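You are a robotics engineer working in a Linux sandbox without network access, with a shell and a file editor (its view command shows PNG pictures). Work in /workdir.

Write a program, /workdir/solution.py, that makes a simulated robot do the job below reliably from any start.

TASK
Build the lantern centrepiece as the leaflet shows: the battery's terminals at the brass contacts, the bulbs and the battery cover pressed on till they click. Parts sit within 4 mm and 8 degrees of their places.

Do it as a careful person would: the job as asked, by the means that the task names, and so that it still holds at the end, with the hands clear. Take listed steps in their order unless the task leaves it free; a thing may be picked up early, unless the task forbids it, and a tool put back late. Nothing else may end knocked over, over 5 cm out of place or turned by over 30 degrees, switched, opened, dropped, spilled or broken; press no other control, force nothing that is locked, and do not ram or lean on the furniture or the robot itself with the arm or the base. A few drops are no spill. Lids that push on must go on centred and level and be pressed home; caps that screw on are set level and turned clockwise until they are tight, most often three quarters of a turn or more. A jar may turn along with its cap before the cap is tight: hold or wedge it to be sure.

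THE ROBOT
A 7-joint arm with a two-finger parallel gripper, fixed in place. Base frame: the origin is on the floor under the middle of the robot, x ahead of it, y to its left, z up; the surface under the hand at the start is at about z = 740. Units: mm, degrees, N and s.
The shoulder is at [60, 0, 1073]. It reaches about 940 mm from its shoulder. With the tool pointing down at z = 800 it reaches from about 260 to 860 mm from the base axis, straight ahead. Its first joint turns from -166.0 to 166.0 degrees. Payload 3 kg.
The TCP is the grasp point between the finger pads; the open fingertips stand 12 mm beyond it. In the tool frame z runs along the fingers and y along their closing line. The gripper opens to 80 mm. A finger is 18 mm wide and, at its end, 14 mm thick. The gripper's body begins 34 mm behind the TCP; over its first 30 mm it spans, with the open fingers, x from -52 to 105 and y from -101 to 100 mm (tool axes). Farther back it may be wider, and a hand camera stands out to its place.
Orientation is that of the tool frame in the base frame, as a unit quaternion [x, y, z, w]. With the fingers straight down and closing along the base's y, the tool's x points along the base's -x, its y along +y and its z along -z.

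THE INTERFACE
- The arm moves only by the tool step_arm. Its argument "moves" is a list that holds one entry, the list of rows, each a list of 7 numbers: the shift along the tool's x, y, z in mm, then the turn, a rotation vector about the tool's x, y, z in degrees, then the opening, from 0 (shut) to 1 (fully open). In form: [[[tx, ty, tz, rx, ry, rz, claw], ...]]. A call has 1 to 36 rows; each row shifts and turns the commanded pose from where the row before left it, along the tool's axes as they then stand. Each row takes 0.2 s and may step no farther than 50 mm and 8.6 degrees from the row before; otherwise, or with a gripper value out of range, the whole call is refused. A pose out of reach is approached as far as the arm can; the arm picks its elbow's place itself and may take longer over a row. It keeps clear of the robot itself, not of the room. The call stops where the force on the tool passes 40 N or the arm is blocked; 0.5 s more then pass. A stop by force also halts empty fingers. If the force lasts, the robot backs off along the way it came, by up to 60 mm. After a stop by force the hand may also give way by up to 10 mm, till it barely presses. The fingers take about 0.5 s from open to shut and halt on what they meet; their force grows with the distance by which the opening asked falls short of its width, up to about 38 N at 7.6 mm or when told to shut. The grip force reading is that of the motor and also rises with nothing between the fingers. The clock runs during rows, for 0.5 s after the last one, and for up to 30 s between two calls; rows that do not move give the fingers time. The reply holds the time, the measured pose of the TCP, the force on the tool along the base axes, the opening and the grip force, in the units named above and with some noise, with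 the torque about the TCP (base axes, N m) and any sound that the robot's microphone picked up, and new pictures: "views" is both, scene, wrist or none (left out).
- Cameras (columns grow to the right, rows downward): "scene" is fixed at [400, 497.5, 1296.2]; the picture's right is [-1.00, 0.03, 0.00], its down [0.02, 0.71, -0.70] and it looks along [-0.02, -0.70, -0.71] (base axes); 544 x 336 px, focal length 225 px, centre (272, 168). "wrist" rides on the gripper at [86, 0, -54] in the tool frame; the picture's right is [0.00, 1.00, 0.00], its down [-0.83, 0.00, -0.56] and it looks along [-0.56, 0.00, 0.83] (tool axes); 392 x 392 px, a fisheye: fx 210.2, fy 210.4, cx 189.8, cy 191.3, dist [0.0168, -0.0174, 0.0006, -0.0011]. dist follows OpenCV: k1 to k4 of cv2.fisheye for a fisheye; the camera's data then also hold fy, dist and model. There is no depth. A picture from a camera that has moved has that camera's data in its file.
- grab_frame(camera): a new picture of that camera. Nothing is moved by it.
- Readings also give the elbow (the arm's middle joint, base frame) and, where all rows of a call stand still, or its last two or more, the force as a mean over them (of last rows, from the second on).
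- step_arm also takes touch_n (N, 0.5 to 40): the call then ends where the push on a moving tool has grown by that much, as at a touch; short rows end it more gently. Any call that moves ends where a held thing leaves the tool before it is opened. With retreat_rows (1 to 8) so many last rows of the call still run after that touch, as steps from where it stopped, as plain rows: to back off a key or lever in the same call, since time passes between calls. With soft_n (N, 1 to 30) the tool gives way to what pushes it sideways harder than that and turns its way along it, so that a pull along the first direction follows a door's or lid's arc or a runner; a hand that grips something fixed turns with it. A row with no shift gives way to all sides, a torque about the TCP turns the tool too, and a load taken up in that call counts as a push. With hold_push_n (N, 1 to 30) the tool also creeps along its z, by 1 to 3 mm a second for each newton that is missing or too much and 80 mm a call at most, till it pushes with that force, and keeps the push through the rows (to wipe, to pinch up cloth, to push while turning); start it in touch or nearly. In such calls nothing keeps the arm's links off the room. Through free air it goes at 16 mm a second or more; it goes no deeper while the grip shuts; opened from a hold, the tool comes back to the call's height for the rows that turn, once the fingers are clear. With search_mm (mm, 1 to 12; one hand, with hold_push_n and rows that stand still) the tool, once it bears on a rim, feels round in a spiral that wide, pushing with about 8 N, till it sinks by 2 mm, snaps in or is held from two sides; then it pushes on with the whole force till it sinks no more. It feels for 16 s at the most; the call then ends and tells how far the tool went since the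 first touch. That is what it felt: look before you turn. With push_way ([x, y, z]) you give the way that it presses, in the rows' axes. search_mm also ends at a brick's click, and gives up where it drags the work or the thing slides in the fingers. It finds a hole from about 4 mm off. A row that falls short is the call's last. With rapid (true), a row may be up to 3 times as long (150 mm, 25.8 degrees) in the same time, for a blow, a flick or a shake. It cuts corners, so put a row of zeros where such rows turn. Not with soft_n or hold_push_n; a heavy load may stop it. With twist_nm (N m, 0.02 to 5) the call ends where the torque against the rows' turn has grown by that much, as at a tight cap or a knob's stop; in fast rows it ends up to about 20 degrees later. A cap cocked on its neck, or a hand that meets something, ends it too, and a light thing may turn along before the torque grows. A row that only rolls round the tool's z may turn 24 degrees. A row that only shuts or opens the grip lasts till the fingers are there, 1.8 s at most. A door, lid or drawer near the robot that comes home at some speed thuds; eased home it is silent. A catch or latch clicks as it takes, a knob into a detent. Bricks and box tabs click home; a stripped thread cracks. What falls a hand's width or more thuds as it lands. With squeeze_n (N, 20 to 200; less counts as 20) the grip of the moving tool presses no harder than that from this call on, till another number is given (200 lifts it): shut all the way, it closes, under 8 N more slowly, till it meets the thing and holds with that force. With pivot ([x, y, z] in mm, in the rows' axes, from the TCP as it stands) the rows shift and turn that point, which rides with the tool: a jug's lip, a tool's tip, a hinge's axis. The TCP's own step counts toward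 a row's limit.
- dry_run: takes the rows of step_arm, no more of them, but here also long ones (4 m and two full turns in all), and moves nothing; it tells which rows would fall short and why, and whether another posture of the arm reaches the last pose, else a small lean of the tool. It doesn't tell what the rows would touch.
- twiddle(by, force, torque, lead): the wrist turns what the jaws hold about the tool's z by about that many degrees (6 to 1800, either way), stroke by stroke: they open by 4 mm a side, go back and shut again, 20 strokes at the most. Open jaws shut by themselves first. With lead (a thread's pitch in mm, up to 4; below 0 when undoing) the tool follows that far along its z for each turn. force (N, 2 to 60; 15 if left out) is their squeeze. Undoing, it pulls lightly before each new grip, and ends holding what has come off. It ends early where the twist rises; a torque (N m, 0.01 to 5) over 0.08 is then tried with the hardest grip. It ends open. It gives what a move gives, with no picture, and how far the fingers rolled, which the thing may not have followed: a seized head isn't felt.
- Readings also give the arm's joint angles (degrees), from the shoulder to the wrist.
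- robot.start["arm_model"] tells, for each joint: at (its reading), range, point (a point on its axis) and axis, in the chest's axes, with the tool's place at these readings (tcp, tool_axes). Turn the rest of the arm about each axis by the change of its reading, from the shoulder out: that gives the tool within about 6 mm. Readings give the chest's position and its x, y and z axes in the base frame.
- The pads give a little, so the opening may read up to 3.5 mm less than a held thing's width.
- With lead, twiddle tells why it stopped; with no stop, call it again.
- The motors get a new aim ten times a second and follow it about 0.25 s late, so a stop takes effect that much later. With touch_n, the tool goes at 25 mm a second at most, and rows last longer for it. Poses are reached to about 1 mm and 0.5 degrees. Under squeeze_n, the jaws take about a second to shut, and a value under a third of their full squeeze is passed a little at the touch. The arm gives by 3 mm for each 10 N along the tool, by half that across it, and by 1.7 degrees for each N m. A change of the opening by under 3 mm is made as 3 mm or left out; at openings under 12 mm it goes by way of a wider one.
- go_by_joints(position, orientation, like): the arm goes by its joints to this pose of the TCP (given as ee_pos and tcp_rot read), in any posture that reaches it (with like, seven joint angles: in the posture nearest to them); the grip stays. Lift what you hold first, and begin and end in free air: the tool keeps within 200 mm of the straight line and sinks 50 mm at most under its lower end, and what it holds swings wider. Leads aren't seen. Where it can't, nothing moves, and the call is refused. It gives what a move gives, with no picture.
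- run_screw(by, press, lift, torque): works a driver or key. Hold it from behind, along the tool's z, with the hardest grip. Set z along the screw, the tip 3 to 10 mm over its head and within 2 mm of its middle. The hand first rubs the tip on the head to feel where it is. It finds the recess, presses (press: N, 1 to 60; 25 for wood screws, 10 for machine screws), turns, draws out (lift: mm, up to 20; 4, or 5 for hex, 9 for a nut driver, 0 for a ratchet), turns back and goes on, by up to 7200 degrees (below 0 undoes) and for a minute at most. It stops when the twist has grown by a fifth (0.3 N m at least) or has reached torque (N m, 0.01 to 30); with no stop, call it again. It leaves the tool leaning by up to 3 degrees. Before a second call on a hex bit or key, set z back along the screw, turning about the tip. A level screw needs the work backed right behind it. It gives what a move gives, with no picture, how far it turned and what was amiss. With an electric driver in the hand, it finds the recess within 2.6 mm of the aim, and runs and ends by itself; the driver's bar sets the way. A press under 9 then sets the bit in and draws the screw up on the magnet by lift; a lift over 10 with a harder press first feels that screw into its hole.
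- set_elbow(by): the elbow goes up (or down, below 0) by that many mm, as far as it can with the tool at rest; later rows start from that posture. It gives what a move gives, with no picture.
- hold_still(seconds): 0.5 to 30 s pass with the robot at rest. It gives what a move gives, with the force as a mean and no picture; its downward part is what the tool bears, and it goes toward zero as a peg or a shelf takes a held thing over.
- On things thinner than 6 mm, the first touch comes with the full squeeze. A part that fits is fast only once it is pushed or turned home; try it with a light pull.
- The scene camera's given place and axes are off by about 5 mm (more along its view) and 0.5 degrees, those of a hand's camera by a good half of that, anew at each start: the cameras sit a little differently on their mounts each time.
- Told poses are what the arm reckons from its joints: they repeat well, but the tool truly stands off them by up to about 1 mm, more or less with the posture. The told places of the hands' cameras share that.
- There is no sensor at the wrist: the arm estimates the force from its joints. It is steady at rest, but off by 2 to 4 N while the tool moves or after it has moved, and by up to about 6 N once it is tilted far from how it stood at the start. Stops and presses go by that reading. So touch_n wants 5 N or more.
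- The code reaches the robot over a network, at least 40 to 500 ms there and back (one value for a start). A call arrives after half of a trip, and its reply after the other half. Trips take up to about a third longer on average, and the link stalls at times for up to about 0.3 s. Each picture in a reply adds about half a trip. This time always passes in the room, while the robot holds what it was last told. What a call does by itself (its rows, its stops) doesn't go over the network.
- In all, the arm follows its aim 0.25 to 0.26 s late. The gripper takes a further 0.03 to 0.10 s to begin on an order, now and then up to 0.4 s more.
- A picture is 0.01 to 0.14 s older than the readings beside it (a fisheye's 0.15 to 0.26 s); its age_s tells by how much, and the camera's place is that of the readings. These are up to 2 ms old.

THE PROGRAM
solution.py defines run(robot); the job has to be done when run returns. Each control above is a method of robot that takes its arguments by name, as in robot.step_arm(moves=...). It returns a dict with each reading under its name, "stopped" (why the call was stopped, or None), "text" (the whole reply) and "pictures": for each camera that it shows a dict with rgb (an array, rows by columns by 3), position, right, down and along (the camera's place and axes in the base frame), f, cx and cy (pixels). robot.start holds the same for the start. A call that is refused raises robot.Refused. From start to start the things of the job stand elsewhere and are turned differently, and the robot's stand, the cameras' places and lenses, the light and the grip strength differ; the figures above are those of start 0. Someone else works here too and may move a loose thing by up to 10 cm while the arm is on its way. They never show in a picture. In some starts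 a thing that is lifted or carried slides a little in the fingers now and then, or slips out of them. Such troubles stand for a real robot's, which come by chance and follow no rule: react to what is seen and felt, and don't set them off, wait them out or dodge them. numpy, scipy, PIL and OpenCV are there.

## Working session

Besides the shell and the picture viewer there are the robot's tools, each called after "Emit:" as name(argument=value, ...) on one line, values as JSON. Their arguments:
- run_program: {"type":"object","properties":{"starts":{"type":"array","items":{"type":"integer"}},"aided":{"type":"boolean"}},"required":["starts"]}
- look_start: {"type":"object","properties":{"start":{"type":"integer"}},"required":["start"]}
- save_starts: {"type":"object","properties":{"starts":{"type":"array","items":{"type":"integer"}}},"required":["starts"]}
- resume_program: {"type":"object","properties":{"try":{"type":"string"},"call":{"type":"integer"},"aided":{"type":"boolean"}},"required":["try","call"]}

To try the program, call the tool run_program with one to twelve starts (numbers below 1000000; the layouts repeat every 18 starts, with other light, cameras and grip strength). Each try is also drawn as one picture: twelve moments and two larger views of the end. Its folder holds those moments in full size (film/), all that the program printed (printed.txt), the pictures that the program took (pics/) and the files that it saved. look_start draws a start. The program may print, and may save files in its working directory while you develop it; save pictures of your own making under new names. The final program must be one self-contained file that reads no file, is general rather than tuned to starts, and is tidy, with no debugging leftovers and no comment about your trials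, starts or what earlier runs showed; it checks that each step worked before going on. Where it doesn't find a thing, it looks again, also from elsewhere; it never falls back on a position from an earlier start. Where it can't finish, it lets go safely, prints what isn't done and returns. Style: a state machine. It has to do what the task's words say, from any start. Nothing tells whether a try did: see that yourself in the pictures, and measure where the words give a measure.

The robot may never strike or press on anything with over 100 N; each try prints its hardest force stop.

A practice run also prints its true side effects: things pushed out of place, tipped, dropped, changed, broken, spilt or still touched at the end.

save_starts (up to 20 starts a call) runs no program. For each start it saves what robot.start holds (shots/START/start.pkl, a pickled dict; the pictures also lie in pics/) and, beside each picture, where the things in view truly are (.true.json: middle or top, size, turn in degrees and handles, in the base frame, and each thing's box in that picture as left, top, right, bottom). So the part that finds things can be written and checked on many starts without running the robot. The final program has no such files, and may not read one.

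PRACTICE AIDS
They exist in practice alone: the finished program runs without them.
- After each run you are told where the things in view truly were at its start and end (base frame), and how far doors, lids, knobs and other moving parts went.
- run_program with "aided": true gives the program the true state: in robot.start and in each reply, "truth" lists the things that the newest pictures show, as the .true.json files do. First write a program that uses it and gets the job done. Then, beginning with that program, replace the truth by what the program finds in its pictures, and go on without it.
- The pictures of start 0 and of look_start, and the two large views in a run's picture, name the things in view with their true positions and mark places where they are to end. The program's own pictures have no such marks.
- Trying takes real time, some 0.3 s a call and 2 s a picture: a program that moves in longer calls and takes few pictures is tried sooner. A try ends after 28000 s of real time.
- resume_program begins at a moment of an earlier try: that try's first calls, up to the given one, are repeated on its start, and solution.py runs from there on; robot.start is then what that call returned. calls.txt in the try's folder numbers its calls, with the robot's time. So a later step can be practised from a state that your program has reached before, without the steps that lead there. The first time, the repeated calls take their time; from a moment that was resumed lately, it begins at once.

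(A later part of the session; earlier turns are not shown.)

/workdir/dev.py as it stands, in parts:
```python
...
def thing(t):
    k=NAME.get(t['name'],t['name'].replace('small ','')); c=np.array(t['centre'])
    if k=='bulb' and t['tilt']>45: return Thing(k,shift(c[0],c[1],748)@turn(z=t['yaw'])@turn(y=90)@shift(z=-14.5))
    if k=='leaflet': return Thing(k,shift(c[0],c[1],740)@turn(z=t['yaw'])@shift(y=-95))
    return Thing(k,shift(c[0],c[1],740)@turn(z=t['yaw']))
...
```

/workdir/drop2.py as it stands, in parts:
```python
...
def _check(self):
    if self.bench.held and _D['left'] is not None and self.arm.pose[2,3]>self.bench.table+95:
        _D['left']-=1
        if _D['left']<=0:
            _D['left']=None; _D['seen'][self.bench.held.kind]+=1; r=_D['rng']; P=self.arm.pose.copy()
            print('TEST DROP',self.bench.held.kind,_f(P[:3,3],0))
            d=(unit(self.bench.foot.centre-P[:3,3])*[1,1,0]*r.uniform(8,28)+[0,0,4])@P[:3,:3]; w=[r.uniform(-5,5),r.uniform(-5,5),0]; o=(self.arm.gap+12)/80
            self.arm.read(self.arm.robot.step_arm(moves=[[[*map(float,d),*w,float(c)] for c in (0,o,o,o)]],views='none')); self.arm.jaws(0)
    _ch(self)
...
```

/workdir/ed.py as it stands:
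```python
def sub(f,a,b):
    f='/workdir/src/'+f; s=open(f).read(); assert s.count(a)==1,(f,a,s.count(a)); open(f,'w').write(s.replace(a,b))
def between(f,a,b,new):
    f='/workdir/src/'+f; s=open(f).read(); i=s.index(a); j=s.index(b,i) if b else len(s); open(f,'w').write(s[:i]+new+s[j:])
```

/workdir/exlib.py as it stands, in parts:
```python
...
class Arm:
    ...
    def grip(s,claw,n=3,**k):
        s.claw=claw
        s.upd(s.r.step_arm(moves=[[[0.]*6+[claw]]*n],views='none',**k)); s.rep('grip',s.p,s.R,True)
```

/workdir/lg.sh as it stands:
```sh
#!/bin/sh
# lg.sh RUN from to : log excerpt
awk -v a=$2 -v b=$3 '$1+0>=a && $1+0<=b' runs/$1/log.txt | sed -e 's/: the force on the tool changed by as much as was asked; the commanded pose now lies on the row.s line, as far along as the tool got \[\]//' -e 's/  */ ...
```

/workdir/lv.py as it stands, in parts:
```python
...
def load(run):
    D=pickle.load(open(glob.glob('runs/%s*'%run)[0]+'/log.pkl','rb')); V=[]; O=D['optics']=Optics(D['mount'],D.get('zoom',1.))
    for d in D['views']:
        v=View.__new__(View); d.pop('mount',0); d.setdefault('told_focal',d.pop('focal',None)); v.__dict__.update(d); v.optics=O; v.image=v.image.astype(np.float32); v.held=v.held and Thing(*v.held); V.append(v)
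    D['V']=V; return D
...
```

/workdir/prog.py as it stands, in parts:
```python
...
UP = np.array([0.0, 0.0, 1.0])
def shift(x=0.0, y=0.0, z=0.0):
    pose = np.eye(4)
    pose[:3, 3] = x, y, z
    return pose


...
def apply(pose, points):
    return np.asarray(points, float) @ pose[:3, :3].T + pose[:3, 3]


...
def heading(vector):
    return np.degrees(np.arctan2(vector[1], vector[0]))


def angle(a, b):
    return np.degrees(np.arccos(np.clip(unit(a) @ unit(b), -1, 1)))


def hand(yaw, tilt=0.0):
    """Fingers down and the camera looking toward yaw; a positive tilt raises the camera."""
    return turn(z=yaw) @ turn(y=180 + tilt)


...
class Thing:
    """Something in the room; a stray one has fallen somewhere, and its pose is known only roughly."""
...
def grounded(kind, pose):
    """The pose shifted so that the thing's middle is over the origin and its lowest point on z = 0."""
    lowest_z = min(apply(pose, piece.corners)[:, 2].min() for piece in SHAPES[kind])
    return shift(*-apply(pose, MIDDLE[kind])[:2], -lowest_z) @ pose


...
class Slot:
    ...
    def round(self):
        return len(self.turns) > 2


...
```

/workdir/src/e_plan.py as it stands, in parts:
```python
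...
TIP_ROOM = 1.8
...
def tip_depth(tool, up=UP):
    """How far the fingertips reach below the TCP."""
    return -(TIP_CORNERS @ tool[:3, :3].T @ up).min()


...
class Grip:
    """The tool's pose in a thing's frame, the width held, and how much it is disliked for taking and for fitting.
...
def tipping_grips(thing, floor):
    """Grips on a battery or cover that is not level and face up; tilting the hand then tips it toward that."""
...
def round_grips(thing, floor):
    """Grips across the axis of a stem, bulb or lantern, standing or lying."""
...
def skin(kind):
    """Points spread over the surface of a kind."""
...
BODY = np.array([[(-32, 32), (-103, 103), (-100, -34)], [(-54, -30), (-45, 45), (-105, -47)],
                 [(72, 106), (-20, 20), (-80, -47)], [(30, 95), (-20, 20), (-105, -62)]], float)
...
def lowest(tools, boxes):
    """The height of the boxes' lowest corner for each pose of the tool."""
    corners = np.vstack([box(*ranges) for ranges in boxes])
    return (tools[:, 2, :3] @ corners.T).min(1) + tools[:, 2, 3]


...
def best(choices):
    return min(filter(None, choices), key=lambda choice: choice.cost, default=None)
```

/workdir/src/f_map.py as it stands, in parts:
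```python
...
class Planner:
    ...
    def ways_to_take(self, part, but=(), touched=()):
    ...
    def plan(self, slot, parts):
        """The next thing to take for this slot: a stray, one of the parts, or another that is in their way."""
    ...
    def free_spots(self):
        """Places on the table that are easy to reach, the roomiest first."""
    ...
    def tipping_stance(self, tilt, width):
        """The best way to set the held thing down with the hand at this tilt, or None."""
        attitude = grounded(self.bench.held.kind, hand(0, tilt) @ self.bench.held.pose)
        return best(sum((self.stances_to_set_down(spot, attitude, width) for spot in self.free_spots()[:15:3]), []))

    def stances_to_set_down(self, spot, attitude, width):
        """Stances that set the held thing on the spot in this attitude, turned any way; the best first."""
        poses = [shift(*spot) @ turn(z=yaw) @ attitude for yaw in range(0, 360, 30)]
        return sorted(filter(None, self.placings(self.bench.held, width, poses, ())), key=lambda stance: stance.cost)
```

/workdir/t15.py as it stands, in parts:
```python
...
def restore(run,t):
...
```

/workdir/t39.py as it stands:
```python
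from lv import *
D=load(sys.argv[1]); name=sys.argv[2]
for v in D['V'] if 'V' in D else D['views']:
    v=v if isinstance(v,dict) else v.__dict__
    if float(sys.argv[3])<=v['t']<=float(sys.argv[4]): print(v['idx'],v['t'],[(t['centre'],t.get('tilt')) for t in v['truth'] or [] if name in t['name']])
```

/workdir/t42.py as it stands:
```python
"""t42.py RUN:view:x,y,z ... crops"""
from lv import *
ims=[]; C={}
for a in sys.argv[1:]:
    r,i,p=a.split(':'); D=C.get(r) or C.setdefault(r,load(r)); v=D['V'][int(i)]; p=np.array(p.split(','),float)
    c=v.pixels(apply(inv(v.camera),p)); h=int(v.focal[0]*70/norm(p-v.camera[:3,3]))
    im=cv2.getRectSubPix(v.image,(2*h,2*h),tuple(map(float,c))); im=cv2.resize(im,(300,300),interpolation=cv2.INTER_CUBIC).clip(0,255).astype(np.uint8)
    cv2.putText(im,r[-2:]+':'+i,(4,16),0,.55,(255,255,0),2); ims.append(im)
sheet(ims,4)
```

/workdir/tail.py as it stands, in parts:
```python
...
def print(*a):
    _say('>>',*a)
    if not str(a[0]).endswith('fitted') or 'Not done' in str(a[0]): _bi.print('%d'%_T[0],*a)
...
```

Emit:
run_program(starts=[101,102,103,104,105,106], aided=true)

```text
start 101: the program ran to its end; ended at 436 s after 326 calls; force stops 0; side effects: none; picture: runs/025_start101/film.png
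truly, at the start (base frame, mm): oak centrepiece foot middle [517.0, 85.0, 754.0], turned -95.0 degrees; short stem middle [520.0, 457.0, 769.0], turned -120.0 degrees; small white lantern middle [706.0, -314.0, 763.0], turned 63.0 degrees; medium stem middle [664.0, 534.0, 781.0], turned -33.0 degrees; small yellow lantern middle [573.0, -144.0, 763.0], turned 47.0 degrees; long stem middle [458.0, 526.0, 794.0], turned -16.0 degrees; small red lantern middle [722.0, -184.0, 763.0], turned -117.0 degrees; medium stem middle [791.0, 293.0, 781.0], turned -59.0 degrees; small yellow lantern middle [829.0, -177.0, 763.0], turned 132.0 degrees; short stem middle [741.0, 564.0, 769.0], turned 78.0 degrees; small white lantern middle [571.0, -251.0, 763.0], turned 101.0 degrees; block battery middle [697.0, 87.0, 748.0], turned -21.0 degrees; lantern bulb middle [563.0, 310.0, 748.0], turned -175.0 degrees; lantern bulb middle [492.0, 307.0, 748.0], turned 2.0 degrees; lantern bulb middle [576.0, 471.0, 748.0], turned -28.0 degrees; lantern bulb middle [612.0, 336.0, 748.0], turned -25.0 degrees
truly, at the end (base frame, mm): oak centrepiece foot middle [517.0, 85.0, 754.0], turned -95.0 degrees; short stem middle [520.0, 457.0, 769.0], turned -120.0 degrees; small white lantern middle [706.0, -314.0, 763.0], turned 63.0 degrees; medium stem middle [664.0, 534.0, 781.0], turned -33.0 degrees; small yellow lantern middle [573.0, -144.0, 763.0], turned 47.0 degrees; long stem middle [458.0, 526.0, 794.0], turned -16.0 degrees; small red lantern middle [722.0, -184.0, 763.0], turned -117.0 degrees; medium stem middle [791.0, 293.0, 781.0], turned -59.0 degrees; small yellow lantern middle [829.0, -177.0, 763.0], turned 132.0 degrees; short stem middle [741.0, 564.0, 769.0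], turned 78.0 degrees; small white lantern middle [571.0, -251.0, 763.0], turned 101.0 degrees; block battery middle [694.0, 27.0, 753.0], turned 150.0 degrees; lantern bulb middle [563.0, 310.0, 748.0], turned -175.0 degrees; lantern bulb middle [492.0, 307.0, 748.0], turned 2.0 degrees; lantern bulb middle [576.0, 471.0, 748.0], turned -28.0 degrees; lantern bulb middle [612.0, 336.0, 748.0], turned -25.0 degrees
112 the battery is not where it was seen
143 TEST DROP battery [668 175 870]
146 grasp: the battery is no longer between the fingers
181 TEST DROP battery [495 88 849]
184 carry: the battery is no longer between the fingers
313 battery put aside
339 TEST DROP battery [714 -26 870]
342 grasp: the battery is no longer between the fingers
393 battery put aside
435 Not done: battery not fitted, cover not fitted, short stem not fitted, short stem not fitted, medium stem not fitted, medium stem not fitted, long stem not fitted, bulb not fitted, bulb not fitted, bulb not fitted, bulb not fitted, bulb not fitted, white lantern not fitted, white lantern not fitted, yellow lantern not fitted, yellow lantern not fitted, red lantern not fitted

start 102: the program ran to its end; ended at 396 s after 298 calls; force stops 0; side effects: none; picture: runs/025_start102/film.png
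truly, at the start (base frame, mm): oak centrepiece foot middle [591.0, 67.0, 754.0], turned -88.0 degrees; short stem middle [777.0, 275.0, 769.0], turned 175.0 degrees; small white lantern middle [674.0, -400.0, 763.0], turned -130.0 degrees; medium stem middle [579.0, 540.0, 781.0], turned -29.0 degrees; small yellow lantern middle [384.0, -90.0, 763.0], turned -17.0 degrees; long stem middle [850.0, 370.0, 794.0], turned -89.0 degrees; small red lantern middle [573.0, -220.0, 763.0], turned 98.0 degrees; medium stem middle [587.0, 294.0, 781.0], turned 15.0 degrees; small yellow lantern middle [744.0, -242.0, 763.0], turned -151.0 degrees; short stem middle [374.0, 342.0, 769.0], turned 52.0 degrees; small white lantern middle [453.0, -335.0, 763.0], turned 87.0 degrees; block battery middle [711.0, -51.0, 748.0], turned -169.0 degrees; lantern bulb middle [498.0, 131.0, 748.0], turned -71.0 degrees; lantern bulb middle [642.0, 351.0, 748.0], turned 78.0 degrees; lantern bulb middle [542.0, 416.0, 748.0], turned -179.0 degrees; lantern bulb middle [537.0, 299.0, 748.0], turned 132.0 degrees
truly, at the end (base frame, mm): oak centrepiece foot middle [591.0, 67.0, 754.0], turned -88.0 degrees; short stem middle [777.0, 275.0, 769.0], turned 175.0 degrees; medium stem middle [579.0, 540.0, 781.0], turned -29.0 degrees; small yellow lantern middle [384.0, -90.0, 763.0], turned -17.0 degrees; long stem middle [850.0, 370.0, 794.0], turned -89.0 degrees; small red lantern middle [573.0, -220.0, 763.0], turned 98.0 degrees; medium stem middle [587.0, 294.0, 781.0], turned 15.0 degrees; short stem middle [374.0, 342.0, 769.0], turned 52.0 degrees; small white lantern middle [453.0, -335.0, 763.0], turned 87.0 degrees; lantern bulb middle [498.0, 131.0, 748.0], turned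 -71.0 degrees; lantern bulb middle [642.0, 351.0, 748.0], turned 78.0 degrees; lantern bulb middle [542.0, 416.0, 748.0], turned -179.0 degrees; lantern bulb middle [537.0, 299.0, 748.0], turned 132.0 degrees; lantern bulb middle [518.0, 349.0, 748.0], turned 108.0 degrees; battery cover middle [569.0, 66.0, 776.0], turned -87.0 degrees; leaflet middle [910.0, 92.0, 873.0], turned -88.0 degrees
123 TEST DROP battery [711 -50 868]
125 grasp: the battery is no longer between the fingers
159 TEST DROP battery [696 -35 868]
161 grasp: the battery is no longer between the fingers
196 TEST DROP battery [703 34 871]
200 grasp: the battery is no longer between the fingers
266 TEST DROP cover [730 106 872]
269 grasp: the cover is no longer between the fingers
301 TEST DROP cover [743 127 873]
304 grasp: the cover is no longer between the fingers
342 TEST DROP cover [726 117 874]
344 grasp: the cover is no longer between the fingers
396 The centrepiece is built.

start 103: the program ran to its end; ended at 892 s after 613 calls; force stops 0; side effects: none; picture: runs/025_start103/film.png
truly, at the start (base frame, mm): oak centrepiece foot middle [480.0, 195.0, 754.0], turned 105.0 degrees; short stem middle [650.0, 508.0, 769.0], turned -179.0 degrees; small white lantern middle [697.0, -171.0, 763.0], turned 172.0 degrees; medium stem middle [643.0, 101.0, 781.0], turned -13.0 degrees; small yellow lantern middle [574.0, -59.0, 763.0], turned -63.0 degrees; long stem middle [576.0, 433.0, 794.0], turned 40.0 degrees; small red lantern middle [728.0, -15.0, 763.0], turned 26.0 degrees; medium stem middle [702.0, 339.0, 781.0], turned 53.0 degrees; small yellow lantern middle [864.0, -110.0, 763.0], turned 20.0 degrees; short stem middle [707.0, 601.0, 769.0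], turned 128.0 degrees; small white lantern middle [576.0, -140.0, 763.0], turned -173.0 degrees; block battery middle [757.0, 64.0, 748.0], turned -126.0 degrees; lantern bulb middle [699.0, 448.0, 748.0], turned -14.0 degrees; lantern bulb middle [515.0, 493.0, 748.0], turned 6.0 degrees; lantern bulb middle [623.0, 607.0, 748.0], turned -99.0 degrees; lantern bulb middle [668.0, 396.0, 748.0], turned 55.0 degrees
truly, at the end (base frame, mm): oak centrepiece foot middle [480.0, 193.0, 754.0], turned 105.0 degrees; short stem middle [650.0, 508.0, 769.0], turned -179.0 degrees; small white lantern middle [697.0, -171.0, 763.0], turned 172.0 degrees; medium stem middle [433.0, 444.0, 781.0], turned 34.0 degrees; small yellow lantern middle [574.0, -59.0, 763.0], turned -63.0 degrees; long stem middle [576.0, 433.0, 794.0], turned 40.0 degrees; small red lantern middle [728.0, -15.0, 763.0], turned 26.0 degrees; medium stem middle [702.0, 339.0, 781.0], turned 53.0 degrees; small yellow lantern middle [864.0, -110.0, 763.0], turned 20.0 degrees; short stem middle [707.0, 601.0, 769.0], turned 128.0 degrees; small white lantern middle [576.0, -140.0, 763.0], turned -173.0 degrees; block battery middle [502.0, 198.0, 756.0], turned 105.0 degrees; lantern bulb middle [699.0, 448.0, 748.0], turned -14.0 degrees; lantern bulb middle [515.0, 493.0, 748.0], turned 6.0 degrees; lantern bulb middle [623.0, 607.0, 748.0], turned -99.0 degrees; lantern bulb middle [668.0, 396.0, 748.0], turned 55.0 degrees
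145 battery put aside
178 grasp: the battery is no longer between the fingers
217 TEST DROP battery [605 316 869]
221 grasp: the battery is no longer between the fingers
256 TEST DROP battery [502 201 848]
259 carry: the battery is no longer between the fingers
368 the battery is not where it was seen
491 grasp: the fingers did not close on the battery
602 the battery is not where it was seen
650 battery put aside
683 TEST DROP battery [461 422 871]
686 grasp: the battery is no longer between the fingers
760 TEST DROP cover [708 185 872]
763 grasp: the cover is no longer between the fingers
800 TEST DROP cover [700 160 874]
804 grasp: the cover is no longer between the fingers
859 medium stem put aside
891 Not done: cover not fitted, short stem not fitted, short stem not fitted, medium stem not fitted, medium stem not fitted, long stem not fitted, bulb not fitted, bulb not fitted, bulb not fitted, bulb not fitted, bulb not fitted, white lantern not fitted, white lantern not fitted, yellow lantern not fitted, yellow lantern not fitted, red lantern not fitted

start 104: the program ran to its end; ended at 565 s after 369 calls; force stops 0; side effects: none; picture: runs/025_start104/film.png
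truly, at the start (base frame, mm): oak centrepiece foot middle [401.0, -226.0, 754.0], turned 14.0 degrees; short stem middle [770.0, -131.0, 769.0], turned -132.0 degrees; small white lantern middle [436.0, -614.0, 763.0], turned -136.0 degrees; medium stem middle [727.0, -312.0, 781.0], turned 63.0 degrees; small yellow lantern middle [241.0, -439.0, 763.0], turned -102.0 degrees; long stem middle [503.0, 17.0, 794.0], turned 106.0 degrees; small red lantern middle [371.0, -539.0, 763.0], turned -143.0 degrees; medium stem middle [731.0, -165.0, 781.0], turned 128.0 degrees; small yellow lantern middle [328.0, -639.0, 763.0], turned 31.0 degrees; short stem middle [833.0, -338.0, 769.0], turned 121.0 degrees; small white lantern middle [125.0, -488.0, 763.0], turned -29.0 degrees; block battery middle [457.0, -525.0, 748.0], turned 175.0 degrees; lantern bulb middle [654.0, -137.0, 748.0], turned -108.0 degrees; lantern bulb middle [620.0, -75.0, 748.0], turned -165.0 degrees; lantern bulb middle [856.0, -56.0, 748.0], turned 11.0 degrees; lantern bulb middle [678.0, -85.0, 748.0], turned 120.0 degrees
truly, at the end (base frame, mm): oak centrepiece foot middle [401.0, -226.0, 754.0], turned 14.0 degrees; short stem middle [770.0, -131.0, 769.0], turned -132.0 degrees; small white lantern middle [436.0, -614.0, 763.0], turned -136.0 degrees; medium stem middle [727.0, -312.0, 781.0], turned 63.0 degrees; small yellow lantern middle [241.0, -439.0, 763.0], turned -102.0 degrees; long stem middle [503.0, 17.0, 794.0], turned 106.0 degrees; small red lantern middle [371.0, -539.0, 763.0], turned -143.0 degrees; medium stem middle [731.0, -165.0, 781.0], turned 128.0 degrees; small yellow lantern middle [328.0, -639.0, 763.0], turned 31.0 degrees; short stem middle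 [833.0, -338.0, 769.0], turned 121.0 degrees; small white lantern middle [125.0, -488.0, 763.0], turned -29.0 degrees; block battery middle [407.0, -247.0, 756.0], turned 14.0 degrees; lantern bulb middle [654.0, -137.0, 748.0], turned -108.0 degrees; lantern bulb middle [856.0, -56.0, 748.0], turned 11.0 degrees; lantern bulb middle [678.0, -85.0, 748.0], turned 120.0 degrees; battery cover middle [591.0, -309.0, 752.0], turned 12.0 degrees
127 TEST DROP battery [458 -525 871]
130 grasp: the battery is no longer between the fingers
166 TEST DROP battery [454 -380 860]
169 carry: the battery is no longer between the fingers
204 TEST DROP battery [366 -414 872]
207 grasp: the battery is no longer between the fingers
257 battery put aside
323 TEST DROP cover [557 -347 872]
326 grasp: the cover is no longer between the fingers
383 cover put aside
414 grasp: the fingers did not close on the cover
450 grasp: the fingers did not close on the cover
480 the cover is not where it was seen
513 grasp: the fingers did not close on the cover
564 Not done: cover not fitted, short stem not fitted, short stem not fitted, medium stem not fitted, medium stem not fitted, long stem not fitted, bulb not fitted, bulb not fitted, bulb not fitted, bulb not fitted, bulb not fitted, white lantern not fitted, white lantern not fitted, yellow lantern not fitted, yellow lantern not fitted, red lantern not fitted

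start 105: the program ran to its end; ended at 910 s after 580 calls; force stops 0; side effects: none; picture: runs/025_start105/film.png
truly, at the start (base frame, mm): oak centrepiece foot middle [495.0, 81.0, 754.0], turned -172.0 degrees; short stem middle [692.0, 421.0, 769.0], turned -7.0 degrees; small white lantern middle [780.0, -293.0, 763.0], turned 144.0 degrees; medium stem middle [437.0, 344.0, 781.0], turned -2.0 degrees; small yellow lantern middle [505.0, -157.0, 763.0], turned -1.0 degrees; long stem middle [852.0, 418.0, 794.0], turned 100.0 degrees; small red lantern middle [720.0, -3.0, 763.0], turned -174.0 degrees; medium stem middle [841.0, 234.0, 781.0], turned -179.0 degrees; small yellow lantern middle [828.0, -159.0, 763.0], turned 27.0 degrees; short stem middle [506.0, 236.0, 769.0], turned -164.0 degrees; small white lantern middle [627.0, -154.0, 763.0], turned 71.0 degrees; block battery middle [825.0, 33.0, 748.0], turned -13.0 degrees; lantern bulb middle [558.0, 305.0, 748.0], turned -152.0 degrees; lantern bulb middle [460.0, 294.0, 748.0], turned -134.0 degrees; lantern bulb middle [614.0, 573.0, 748.0], turned 20.0 degrees; lantern bulb middle [597.0, 401.0, 748.0], turned 174.0 degrees
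truly, at the end (base frame, mm): oak centrepiece foot middle [495.0, 81.0, 754.0], turned -172.0 degrees; short stem middle [692.0, 421.0, 769.0], turned -7.0 degrees; small white lantern middle [780.0, -293.0, 763.0], turned 144.0 degrees; medium stem middle [437.0, 344.0, 781.0], turned -2.0 degrees; small yellow lantern middle [505.0, -157.0, 763.0], turned -1.0 degrees; long stem middle [852.0, 418.0, 794.0], turned 100.0 degrees; small red lantern middle [720.0, -3.0, 763.0], turned -174.0 degrees; medium stem middle [841.0, 234.0, 781.0], turned -179.0 degrees; small yellow lantern middle [828.0, -159.0, 763.0], turned 27.0 degrees; short stem middle [506.0, 236.0, 769.0], turned -164.0 degrees; small white lantern middle [627.0, -154.0, 763.0], turned 71.0 degrees; block battery middle [492.0, 103.0, 756.0], turned -172.0 degrees; lantern bulb middle [558.0, 305.0, 748.0], turned -152.0 degrees; lantern bulb middle [460.0, 294.0, 748.0], turned -134.0 degrees; lantern bulb middle [614.0, 573.0, 748.0], turned 20.0 degrees; lantern bulb middle [597.0, 401.0, 748.0], turned 174.0 degrees
145 TEST DROP battery [826 32 869]
149 grasp: the battery is no longer between the fingers
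191 TEST DROP battery [666 89 863]
195 carry: the battery is no longer between the fingers
353 battery put aside
391 TEST DROP battery [492 104 847]
394 carry: the battery is no longer between the fingers
546 battery put aside
620 TEST DROP cover [729 233 872]
624 grasp: the cover is no longer between the fingers
660 TEST DROP cover [706 215 876]
663 grasp: the cover is no longer between the fingers
723 cover put aside
750 the cover is not where it was seen
803 cover put aside
860 cover put aside
909 Not done: cover not fitted, short stem not fitted, short stem not fitted, medium stem not fitted, medium stem not fitted, long stem not fitted, bulb not fitted, bulb not fitted, bulb not fitted, bulb not fitted, bulb not fitted, white lantern not fitted, white lantern not fitted, yellow lantern not fitted, yellow lantern not fitted, red lantern not fitted

start 106: the program ran to its end; ended at 224 s after 155 calls; force stops 0; side effects: none; picture: runs/025_start106/film.png
truly, at the start (base frame, mm): oak centrepiece foot middle [502.0, 199.0, 754.0], turned -74.0 degrees; short stem middle [708.0, 345.0, 769.0], turned -167.0 degrees; small white lantern middle [787.0, -204.0, 763.0], turned -79.0 degrees; medium stem middle [478.0, 509.0, 781.0], turned 43.0 degrees; small yellow lantern middle [403.0, -48.0, 763.0], turned 90.0 degrees; long stem middle [646.0, 414.0, 794.0], turned -66.0 degrees; small red lantern middle [661.0, -6.0, 763.0], turned -69.0 degrees; medium stem middle [821.0, 415.0, 781.0], turned -150.0 degrees; small yellow lantern middle [813.0, -55.0, 763.0], turned -41.0 degrees; short stem middle [682.0, 616.0, 769.0], turned 162.0 degrees; small white lantern middle [533.0, -117.0, 763.0], turned -5.0 degrees; block battery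 middle [736.0, 80.0, 748.0], turned -98.0 degrees; lantern bulb middle [643.0, 336.0, 748.0], turned 38.0 degrees; lantern bulb middle [512.0, 436.0, 748.0], turned 21.0 degrees; lantern bulb middle [607.0, 569.0, 748.0], turned 75.0 degrees; lantern bulb middle [769.0, 354.0, 748.0], turned -166.0 degrees
truly, at the end (base frame, mm): oak centrepiece foot middle [502.0, 199.0, 754.0], turned -74.0 degrees; short stem middle [708.0, 345.0, 769.0], turned -167.0 degrees; small white lantern middle [787.0, -204.0, 763.0], turned -79.0 degrees; medium stem middle [478.0, 509.0, 781.0], turned 43.0 degrees; small yellow lantern middle [403.0, -48.0, 763.0], turned 90.0 degrees; long stem middle [646.0, 414.0, 794.0], turned -66.0 degrees; small red lantern middle [662.0, -64.0, 763.0], turned -69.0 degrees; medium stem middle [821.0, 415.0, 781.0], turned -150.0 degrees; small yellow lantern middle [813.0, -55.0, 763.0], turned -41.0 degrees; short stem middle [682.0, 616.0, 769.0], turned 162.0 degrees; small white lantern middle [533.0, -117.0, 763.0], turned -5.0 degrees; block battery middle [653.0, 83.0, 753.0], turned -83.0 degrees; lantern bulb middle [643.0, 336.0, 748.0], turned 38.0 degrees; lantern bulb middle [512.0, 436.0, 748.0], turned 21.0 degrees; lantern bulb middle [607.0, 569.0, 748.0], turned 75.0 degrees; lantern bulb middle [625.0, 487.0, 748.0], turned -33.0 degrees
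112 TEST DROP battery [737 80 869]
115 grasp: the battery is no longer between the fingers
144 TEST DROP battery [706 80 870]
146 grasp: the battery is no longer between the fingers
195 red lantern put aside
224 Not done: battery not fitted, cover not fitted, short stem not fitted, short stem not fitted, medium stem not fitted, medium stem not fitted, long stem not fitted, bulb not fitted, bulb not fitted, bulb not fitted, bulb not fitted, bulb not fitted, white lantern not fitted, white lantern not fitted, yellow lantern not fitted, yellow lantern not fitted, red lantern not fitted
```

```bash
cd /workdir && cat > lq.sh <<'E'
#!/bin/sh
# lq.sh RUN t0 t1 kind : short log
./lg.sh $1 $2 $3 1200 | grep -vE "loc |CHOOSE|APPROACH|RECOVER" | sed -E "/ map /{s/ map .*( $4\[[^]]*\]).* missing/ map\1 missing/; t; s/ map .* missing/ map missing/}" | cut -c1-${5:-150}
E
chmod +x lq.sh; ./lq.sh 025_start101 345 440 battery; echo; ./lq.sh 025_start106 146 230 battery; echo; ./lq.sh 025_start103 805 900 cover
```

```text
 353.4 map battery[716 -30 748] missing {}
 353.4 plan battery [716 -30 748] cost 54 tilt -22 aside
 368.4 GRASP call 207 battery
 377.7 hold battery [74] [-0.43 -0.01 -0.97 0.02 -0.02 -0.01] sup 0.58 gap 47.5
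 377.7 PUT_ASIDE call 214 battery
 383.3 hold battery [75] [-0.43 -0.03 -0.68 0.01 -0.17 0] sup 0.54 gap 47.5
 389.9 ! stopped in row 22 [693.8 28.4 758.1] F [-1.7 -0.6 2.8] gap 47.5
 393.9 >> battery put aside
 393.9 SEARCH call 222 battery
 403.4 map battery[695 28 753] missing {}
 403.4 plan battery [695 28 753] cost 24 tilt -22 aside
 413.4 GRASP call 233 battery
 423.1 hold battery [81] [-0.30 -0.03 -0.66 0.03 0.01 -0.02] sup 0.59 gap 47.6
 423.1 PUT_ASIDE call 240 battery
 423.1 GIVE_UP call 240 battery
 423.1 PUT_ASIDE call 240 battery
 430.3 ! stopped in row 30 [695.0 26.8 757.1] F [-1.6 0.0 2.2] gap 47.6
 435.5 >> Not done: battery not fitted, cover not fitted, short stem not fitted, short stem not fitted, medium stem not fitted, medium stem not fitted

 146.6 >> grasp: the battery is no longer between the fingers
 148.9 SEARCH call 80 battery
 158.5 map battery[652 83 753] missing {}
 158.5 plan red lantern [661 -6 764] cost 42 tilt -0 aside
 158.5 cpu 4
 173.2 GRASP call 91 battery
 181.4 hold red lantern [31] [-0.17 -0.01 -0.43 -0.01 0.06 0] sup 0.53 gap 48.3
 181.4 PUT_ASIDE call 97 battery
 185.1 hold red lantern [32] [-0.14 -0.01 -0.42 -0.01 0.07 0] sup 0.57 gap 48.3
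 191.4 ! stopped in row 22 [662.1 -63.8 763.2] F [-0.2 0.2 0.6] gap 48.3
 195.0 >> red lantern put aside
 195.0 plan battery [652 83 753] cost 24 tilt -22 aside
 202.9 GRASP call 108 battery
 211.8 hold battery [35] [-0.19 -0.02 -0.73 0 -0.07 0] sup 0.53 gap 47.6
 211.8 PUT_ASIDE call 115 battery
 211.8 GIVE_UP call 115 battery
 211.8 PUT_ASIDE call 115 battery
 219.1 ! stopped in row 31 [653.4 83.3 757.1] F [0.7 0.5 0.2] gap 47.6
 224.2 >> Not done: battery not fitted, cover not fitted, short stem not fitted, short stem not fitted, medium stem not fitted, medium stem not fitted

 806.9 SEARCH call 415 cover
 816.9 map cover[685 177 751] missing {}
 816.9 plan medium stem [644 101 782] cost 50 tilt -0 aside
 829.7 GRASP call 426 cover
 840.5 hold medium stem [148] [-0.28 0.08 -0.36 -0.07 0 0] sup 0.83 gap 26.6
 840.5 PUT_ASIDE call 433 cover
 847.5 hold medium stem [149] [-0.28 0.03 -0.41 -0.03 0.07 0] sup 0.88 gap 26.6
 855.2 ! stopped in row 21 [432.5 444.5 810.6] F [-1.4 2.6 1.7] gap 26.6
 859.6 >> medium stem put aside
 859.6 plan cover [685 177 751] cost 36 tilt -22 aside
 867.6 GRASP call 446 cover
 878.2 hold cover [152] [-0.33 -0.01 -0.31 0.01 -0.11 0.02] sup 0.70 gap 58.8
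 878.2 PUT_ASIDE call 453 cover
 878.2 GIVE_UP call 453 cover
 878.2 PUT_ASIDE call 453 cover
 886.1 ! stopped in row 31 [673.2 163.0 756.8] F [-3.6 2.9 2.3] gap 58.8
 891.8 >> Not done: cover not fitted, short stem not fitted, short stem not fitted, medium stem not fitted, medium stem not fitted, long stem not fitt
```

```bash
cd /workdir && export OMP_NUM_THREADS=1 OPENBLAS_NUM_THREADS=1; ./lq.sh 025_start104 326 570 cover 110 | grep -vE "SEARCH|GRASP|PUT_ASIDE"; python t39.py 025_start104 cover 326 570 | awk '{k=$3 $4 $5 $6} k!=p {print} {p=k}' | cut -c1-80; echo; ./lq.sh 025_start105 663 910 cover 110 | grep -vE "SEARCH|GRASP|PUT_ASIDE";  python t39.py 025_start105 cover 663 910 | awk '{k=$3 $4 $5 $6} k!=p {print} {p=k}' | cut -c1-80
```

```text
 326.4 >> grasp: the cover is no longer between the fingers
 340.3 map cover[540 -363 748] missing {}
 340.3 plan cover [540 -363 748] cost 51 tilt -10 aside
 340.3 cpu 3
 364.4 hold cover [56] [-0.33 -0.03 -1.13 -0.02 -0.23 0.03] sup 0.67 gap 59.2
 372.5 hold cover [57] [-0.19 -0.03 -1.09 -0.01 -0.32 0.02] sup 0.80 gap 59.2
 379.6 ! stopped in row 22 [535.0 -376.3 786.4] F [-1.7 -0.9 0.8] gap 59.2
 383.7 >> cover put aside
 394.7 map cover[559 -335 750] missing {}
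 394.7 plan cover [559 -335 750] cost 38 tilt -22 aside
 414.0 >> grasp: the fingers did not close on the cover
 430.0 map cover[579 -329 750] missing {}
 430.0 plan cover [579 -329 750] cost 43 tilt -0 aside
 450.7 >> grasp: the fingers did not close on the cover
 465.8 map cover[579 -326 750] missing {}
 465.8 plan cover [579 -326 750] cost 50 tilt -10 aside
 480.2 >> the cover is not where it was seen
 491.7 map cover[579 -326 750] missing {}
 491.7 plan cover [579 -326 750] cost 60 tilt -10 aside
 513.3 >> grasp: the fingers did not close on the cover
 529.8 map cover[592 -308 750] missing {}
 529.8 plan cover [592 -308 750] cost 61 tilt -10 aside
 551.9 hold cover [83] [-0.39 0 -0.94 -0.01 -0.06 0] sup 0.83 gap 59.2
 551.9 GIVE_UP call 281 cover
 559.4 ! stopped in row 30 [587.4 -291.1 754.7] F [1.7 0.7 -0.1] gap 59.2
 564.9 >> Not done: cover not fitted, short stem not fitted, short stem not fitted, medium stem not fitted, me
51 333.5 []

 663.7 >> grasp: the cover is no longer between the fingers
 677.6 map cover[685 229 749] missing {}
 677.6 plan cover [685 229 749] cost 50 tilt -10 aside
 677.6 cpu 3
 702.3 hold cover [113] [-0.23 0.09 -0.79 -0.03 -0.21 -0.05] sup 0.76 gap 59.0
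 711.8 hold cover [114] [-0.10 0.07 -0.73 -0.02 -0.27 -0.04] sup 0.85 gap 59.0
 718.9 ! stopped in row 21 [370.3 216.4 786.1] F [0.6 1.4 0.9] gap 59.0
 723.4 >> cover put aside
 736.9 map cover[407 195 749] missing {}
 736.9 plan cover [407 195 749] cost 55 tilt -0 aside
 750.1 >> the cover is not where it was seen
 760.4 map cover[345 209 749] missing {}
 760.4 plan cover [345 209 749] cost 54 tilt -10 aside
 784.8 hold cover [125] [-0.47 -0.10 -0.76 0.05 -0.08 0.03] sup 0.68 gap 59.0
 791.7 hold cover [126] [-0.14 -0.02 -0.75 0.04 -0.28 -0.02] sup 0.81 gap 59.0
 798.8 ! stopped in row 21 [355.9 238.7 787.9] F [0.5 2.8 1.5] gap 59.0
 803.3 >> cover put aside
 815.1 map cover[377 202 749] missing {}
 815.1 plan cover [377 202 749] cost 56 tilt -10 aside
 839.4 hold cover [132] [-0.06 -0.08 -0.82 0.04 -0.22 0.02] sup 0.67 gap 59.0
 847.9 hold cover [133] [0.03 -0.05 -0.77 0.02 -0.27 0.02] sup 0.76 gap 59.0
 855.6 ! stopped in row 22 [356.9 238.6 787.4] F [1.5 1.6 1.9] gap 59.0
 860.1 >> cover put aside
 872.5 map cover[378 203 749] missing {}
 872.5 plan cover [378 203 749] cost 56 tilt -0 aside
 896.1 hold cover [139] [-0.32 0.03 -0.68 0.03 -0.06 -0.03] sup 0.90 gap 58.7
 896.1 GIVE_UP call 436 cover
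 903.9 ! stopped in row 31 [369.3 217.1 754.2] F [-1.3 -0.2 1.5] gap 58.7
 909.8 >> Not done: cover not fitted, short stem not fitted, short stem not fitted, medium stem not fitted, me
108 671.0 []
```

```bash
cd /workdir && export OMP_NUM_THREADS=1 OPENBLAS_NUM_THREADS=1; python t42.py 025_start104:53:540,-363,748 025_start104:55:540,-363,748 025_start104:57:535,-376,860 025_start104:59:559,-335,750 025_start104:62:559,-335,750 025_start104:64:579,-329,750 025_start105:110:685,229,749 025_start105:112:685,229,749 025_start105:116:407,195,749 025_start105:124:345,209,749 025_start105:131:377,202,749 025_start103:151:685,177,751; python - <<'E'
from lv import *
for r,ts in (('025_start104',(340.3,394.7,430,465.8,529.8)),('025_start105',(677.6,736.9,760.4,815.1,872.5))):
    D=load(r)
    for t in ts:
        e=[e for e in D['log'] if e[0]=='state' and e[1]<=t+.1][-1]
        print(r,t,[(round(angle(p[:3,2],UP)),round(heading(p[:3,0]))) for k,p in e[3] if k=='cover'])
E
```

```text
025_start104 340.3 [(180, -80)]
025_start104 394.7 [(149, -29)]
025_start104 430 [(149, -5)]
025_start104 465.8 [(149, -2)]
025_start104 529.8 [(149, 13)]
025_start105 677.6 [(180, -56)]
025_start105 736.9 [(180, 60)]
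025_start105 760.4 [(180, 61)]
025_start105 815.1 [(180, 30)]
025_start105 872.5 [(180, 30)]
```

View /workdir/v/a.png

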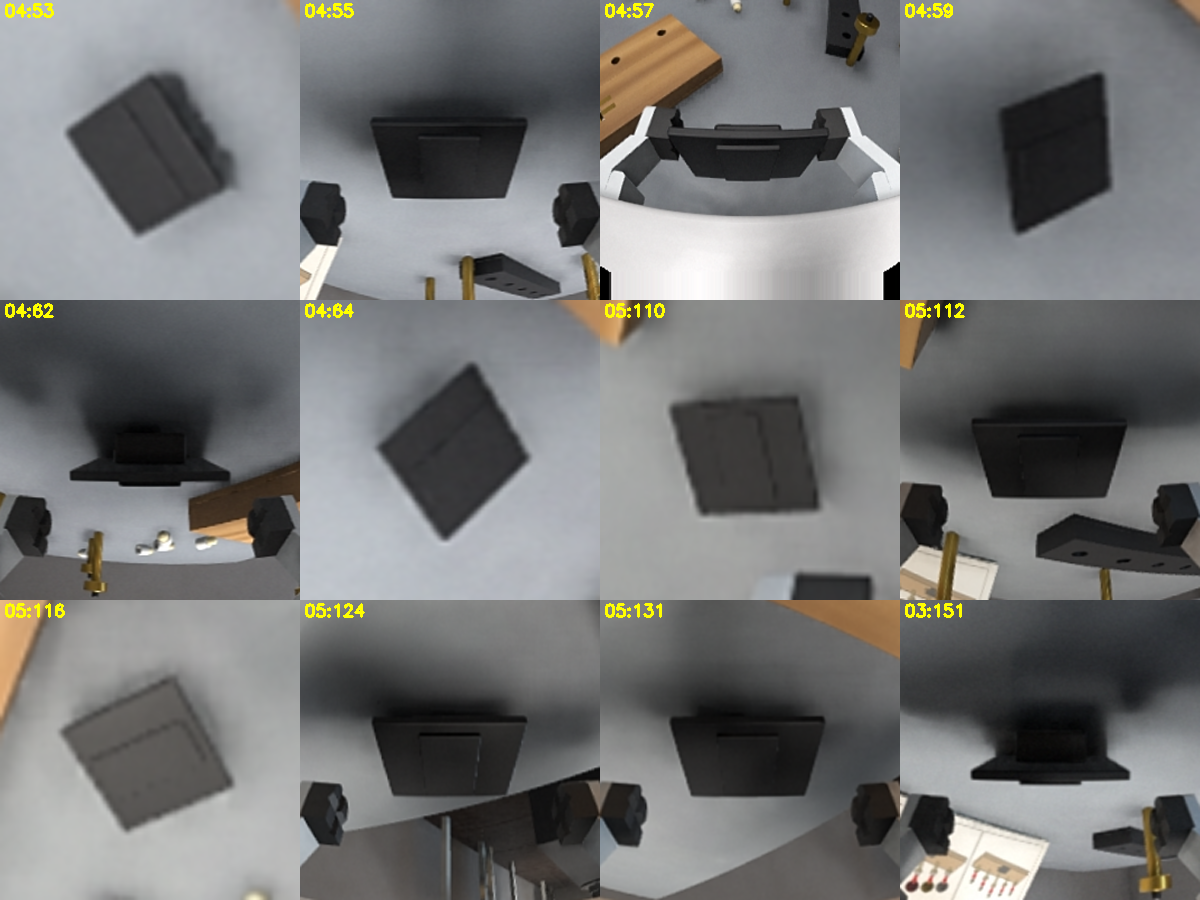

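```bash
cd /workdir && cat > e1.py <<'E'
from ed import *
between('e_plan.py','def tipping_grips(','def round_grips(','''def tipping_grips(thing, floor):
    """Grips on a battery or cover that is not level and face up; tilting the hand then tips it toward that."""
    cover, face = thing.kind == "cover", thing.pose[:3, 2]
    widths, steepest = ((59.5, 57.5, 17), 80) if cover else ((47, 26, 16), 48)
    for axis, half_turn, tilt in product(range(3), (90, -90), (-28, -22, -10, 0, 20, 40)):
        slope, yaw = abs(thing.pose[2, axis]), heading(thing.pose[:3, axis]) + half_turn
        to_camera = hand(yaw)[:3, 0]
        righting = (heading([face[2], face @ to_camera]) + 140) % 360 - 140 if axis < 2 else 0
        spot = thing.centre
        if cover and righting > 60:
            along_plate = np.cross(thing.pose[:3, axis], face)
            spot = apply(thing.pose, (0, 0, 5)) + 18 * np.sign(along_plate @ (to_camera + UP / 2)) * along_plate
        tool = shift(*spot) @ hand(yaw, tilt)
        tool[2, 3] = max(tool[2, 3], floor + TIP_ROOM + tip_depth(tool))
        set_down = np.clip(tilt + righting, -28, steepest)
        lean_left = abs(tilt + righting - set_down)
        falls_back = lean_left > (79 if cover else 113 if abs(righting) > 135 else 48)
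        cost = lean_left / 5 + 60 * falls_back + abs(tilt) / 10 + 30 * slope + (0, 4, 60)[axis]
        if slope < 0.5:
            yield Grip(inv(thing.pose) @ tool, widths[axis], cost, np.inf, set_down=set_down)


''')
between('f_map.py','    def tipping_stance(','    def stances_to_set_down(','''    def tipping_stance(self, tilt, width):
        """The best way to let the held thing go at the table with the hand at or near this tilt, or None."""
        held = self.bench.held
        for share in (1, 0.93, 0.8, 0):
            attitude = grounded(held.kind, hand(0, share * tilt) @ held.pose)
            tool = attitude @ inv(held.pose)
            lift = max(0, 7 - lowest(tool[None], BODY)[0], TIP_ROOM + tip_depth(tool) - tool[2, 3])
            stance = best(sum((self.stances_to_set_down(spot + lift * UP, attitude, width)
                               for spot in self.free_spots()[:30:4]), []))
            if stance:
                return stance
        return None

''')
E
python e1.py && ./build.sh tail.py drop2.py && export OMP_NUM_THREADS=1 OPENBLAS_NUM_THREADS=1 && cat > t46.py <<'E'
from t15 import *
for run,t,kind in (('025_start101',353.5,'battery'),('025_start101',403.5,'battery'),('025_start106',158.6,'battery'),('025_start103',817,'cover'),('025_start104',340.4,'cover'),('025_start104',394.8,'cover'),('025_start105',677.7,'cover'),('025_start105',815.2,'cover')):
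    b,D=restore(run,t); B=b.bench; B.held=None; t0=time.time()
    part=[t for t in B.loose if t.kind==kind][0]
    p=b.planner.plan(b.slot,[part]); t1=time.time()-t0
    if not p or p.part is not part: print(run,t,'->',p and (p.part.kind,round(p.cost))); w=b.planner.ways_to_take(part); p=w[0] if w else None
    if not p: continue
    B.loose.remove(part); B.held=Thing(kind,inv(p.grip.pose)); s=b.planner.tipping_stance(p.grip.set_down,p.grip.width)
    tl=lambda T:round(angle(T[:3,2],-UP)*np.sign(T[2,0]))
    print(run,t,'cost %.0f'%p.cost,'lean',round(angle(part.pose[:3,2],UP)),'tilt',tl(p.stance.tool),'->',s and (tl(s.tool),'lean',round(angle((s.tool@B.held.pose)[:3,2],UP)),'lift %.1f'%(apply(s.tool@B.held.pose,skin(kind))[:,2].min()-B.table),round(s.cost)),'%.1fs %.1fs'%(t1,time.time()-t0))
E
python t46.py
```

```text
025_start101 353.5 cost 40 lean 180 tilt -22 -> (48, 'lean', 110, 'lift 0.0', 7) 0.3s 0.6s
025_start101 403.5 cost 22 lean 90 tilt -22 -> (48, 'lean', 20, 'lift 3.6', 9) 0.2s 0.6s
025_start106 158.6 -> ('red lantern', 40)
025_start106 158.6 cost 67 lean 90 tilt 0 -> (0, 'lean', 90, 'lift 0.0', 0) 3.7s 4.2s
025_start103 817 -> ('medium stem', 41)
025_start103 817 cost 80 lean 149 tilt 20 -> (64, 'lean', 105, 'lift 0.8', 6) 2.4s 3.4s
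025_start104 340.4 cost 37 lean 180 tilt -22 -> (80, 'lean', 78, 'lift 5.2', 11) 0.3s 0.6s
025_start104 394.8 cost 27 lean 149 tilt -28 -> (80, 'lean', 41, 'lift 20.2', 11) 0.2s 0.5s
025_start105 677.7 cost 42 lean 180 tilt -22 -> (80, 'lean', 78, 'lift 5.2', 13) 3.4s 3.7s
025_start105 815.2 cost 48 lean 180 tilt -22 -> (80, 'lean', 78, 'lift 6.2', 12) 2.4s 2.7s
```

```bash
cd /workdir && cat > e1.py <<'E'
from ed import *
sub('e_plan.py','''        spot = thing.centre
        if cover and righting > 60:
''','''        spot, spare = thing.centre, 0
        if cover and righting > 60:
            spare = 55
''')
sub('e_plan.py','np.clip(tilt + righting, -28, steepest)','np.clip(tilt + righting - spare, -28, steepest)')
E
python e1.py && sed -i "s/^    if self.slot: self.slot.tries=.*/    if self.slot and _D['seen'].pop('x',0): self.slot.tries=0/; s/_D\['left'\]=None; _D\['seen'\]\[self.bench.held.kind\]+=1;/_D['left']=None; _D['seen'][self.bench.held.kind]+=1; _D['seen']['x']=1;/" drop2.py && ./build.sh tail.py drop2.py && python -c "import solution"
```

```text
(no output)
```

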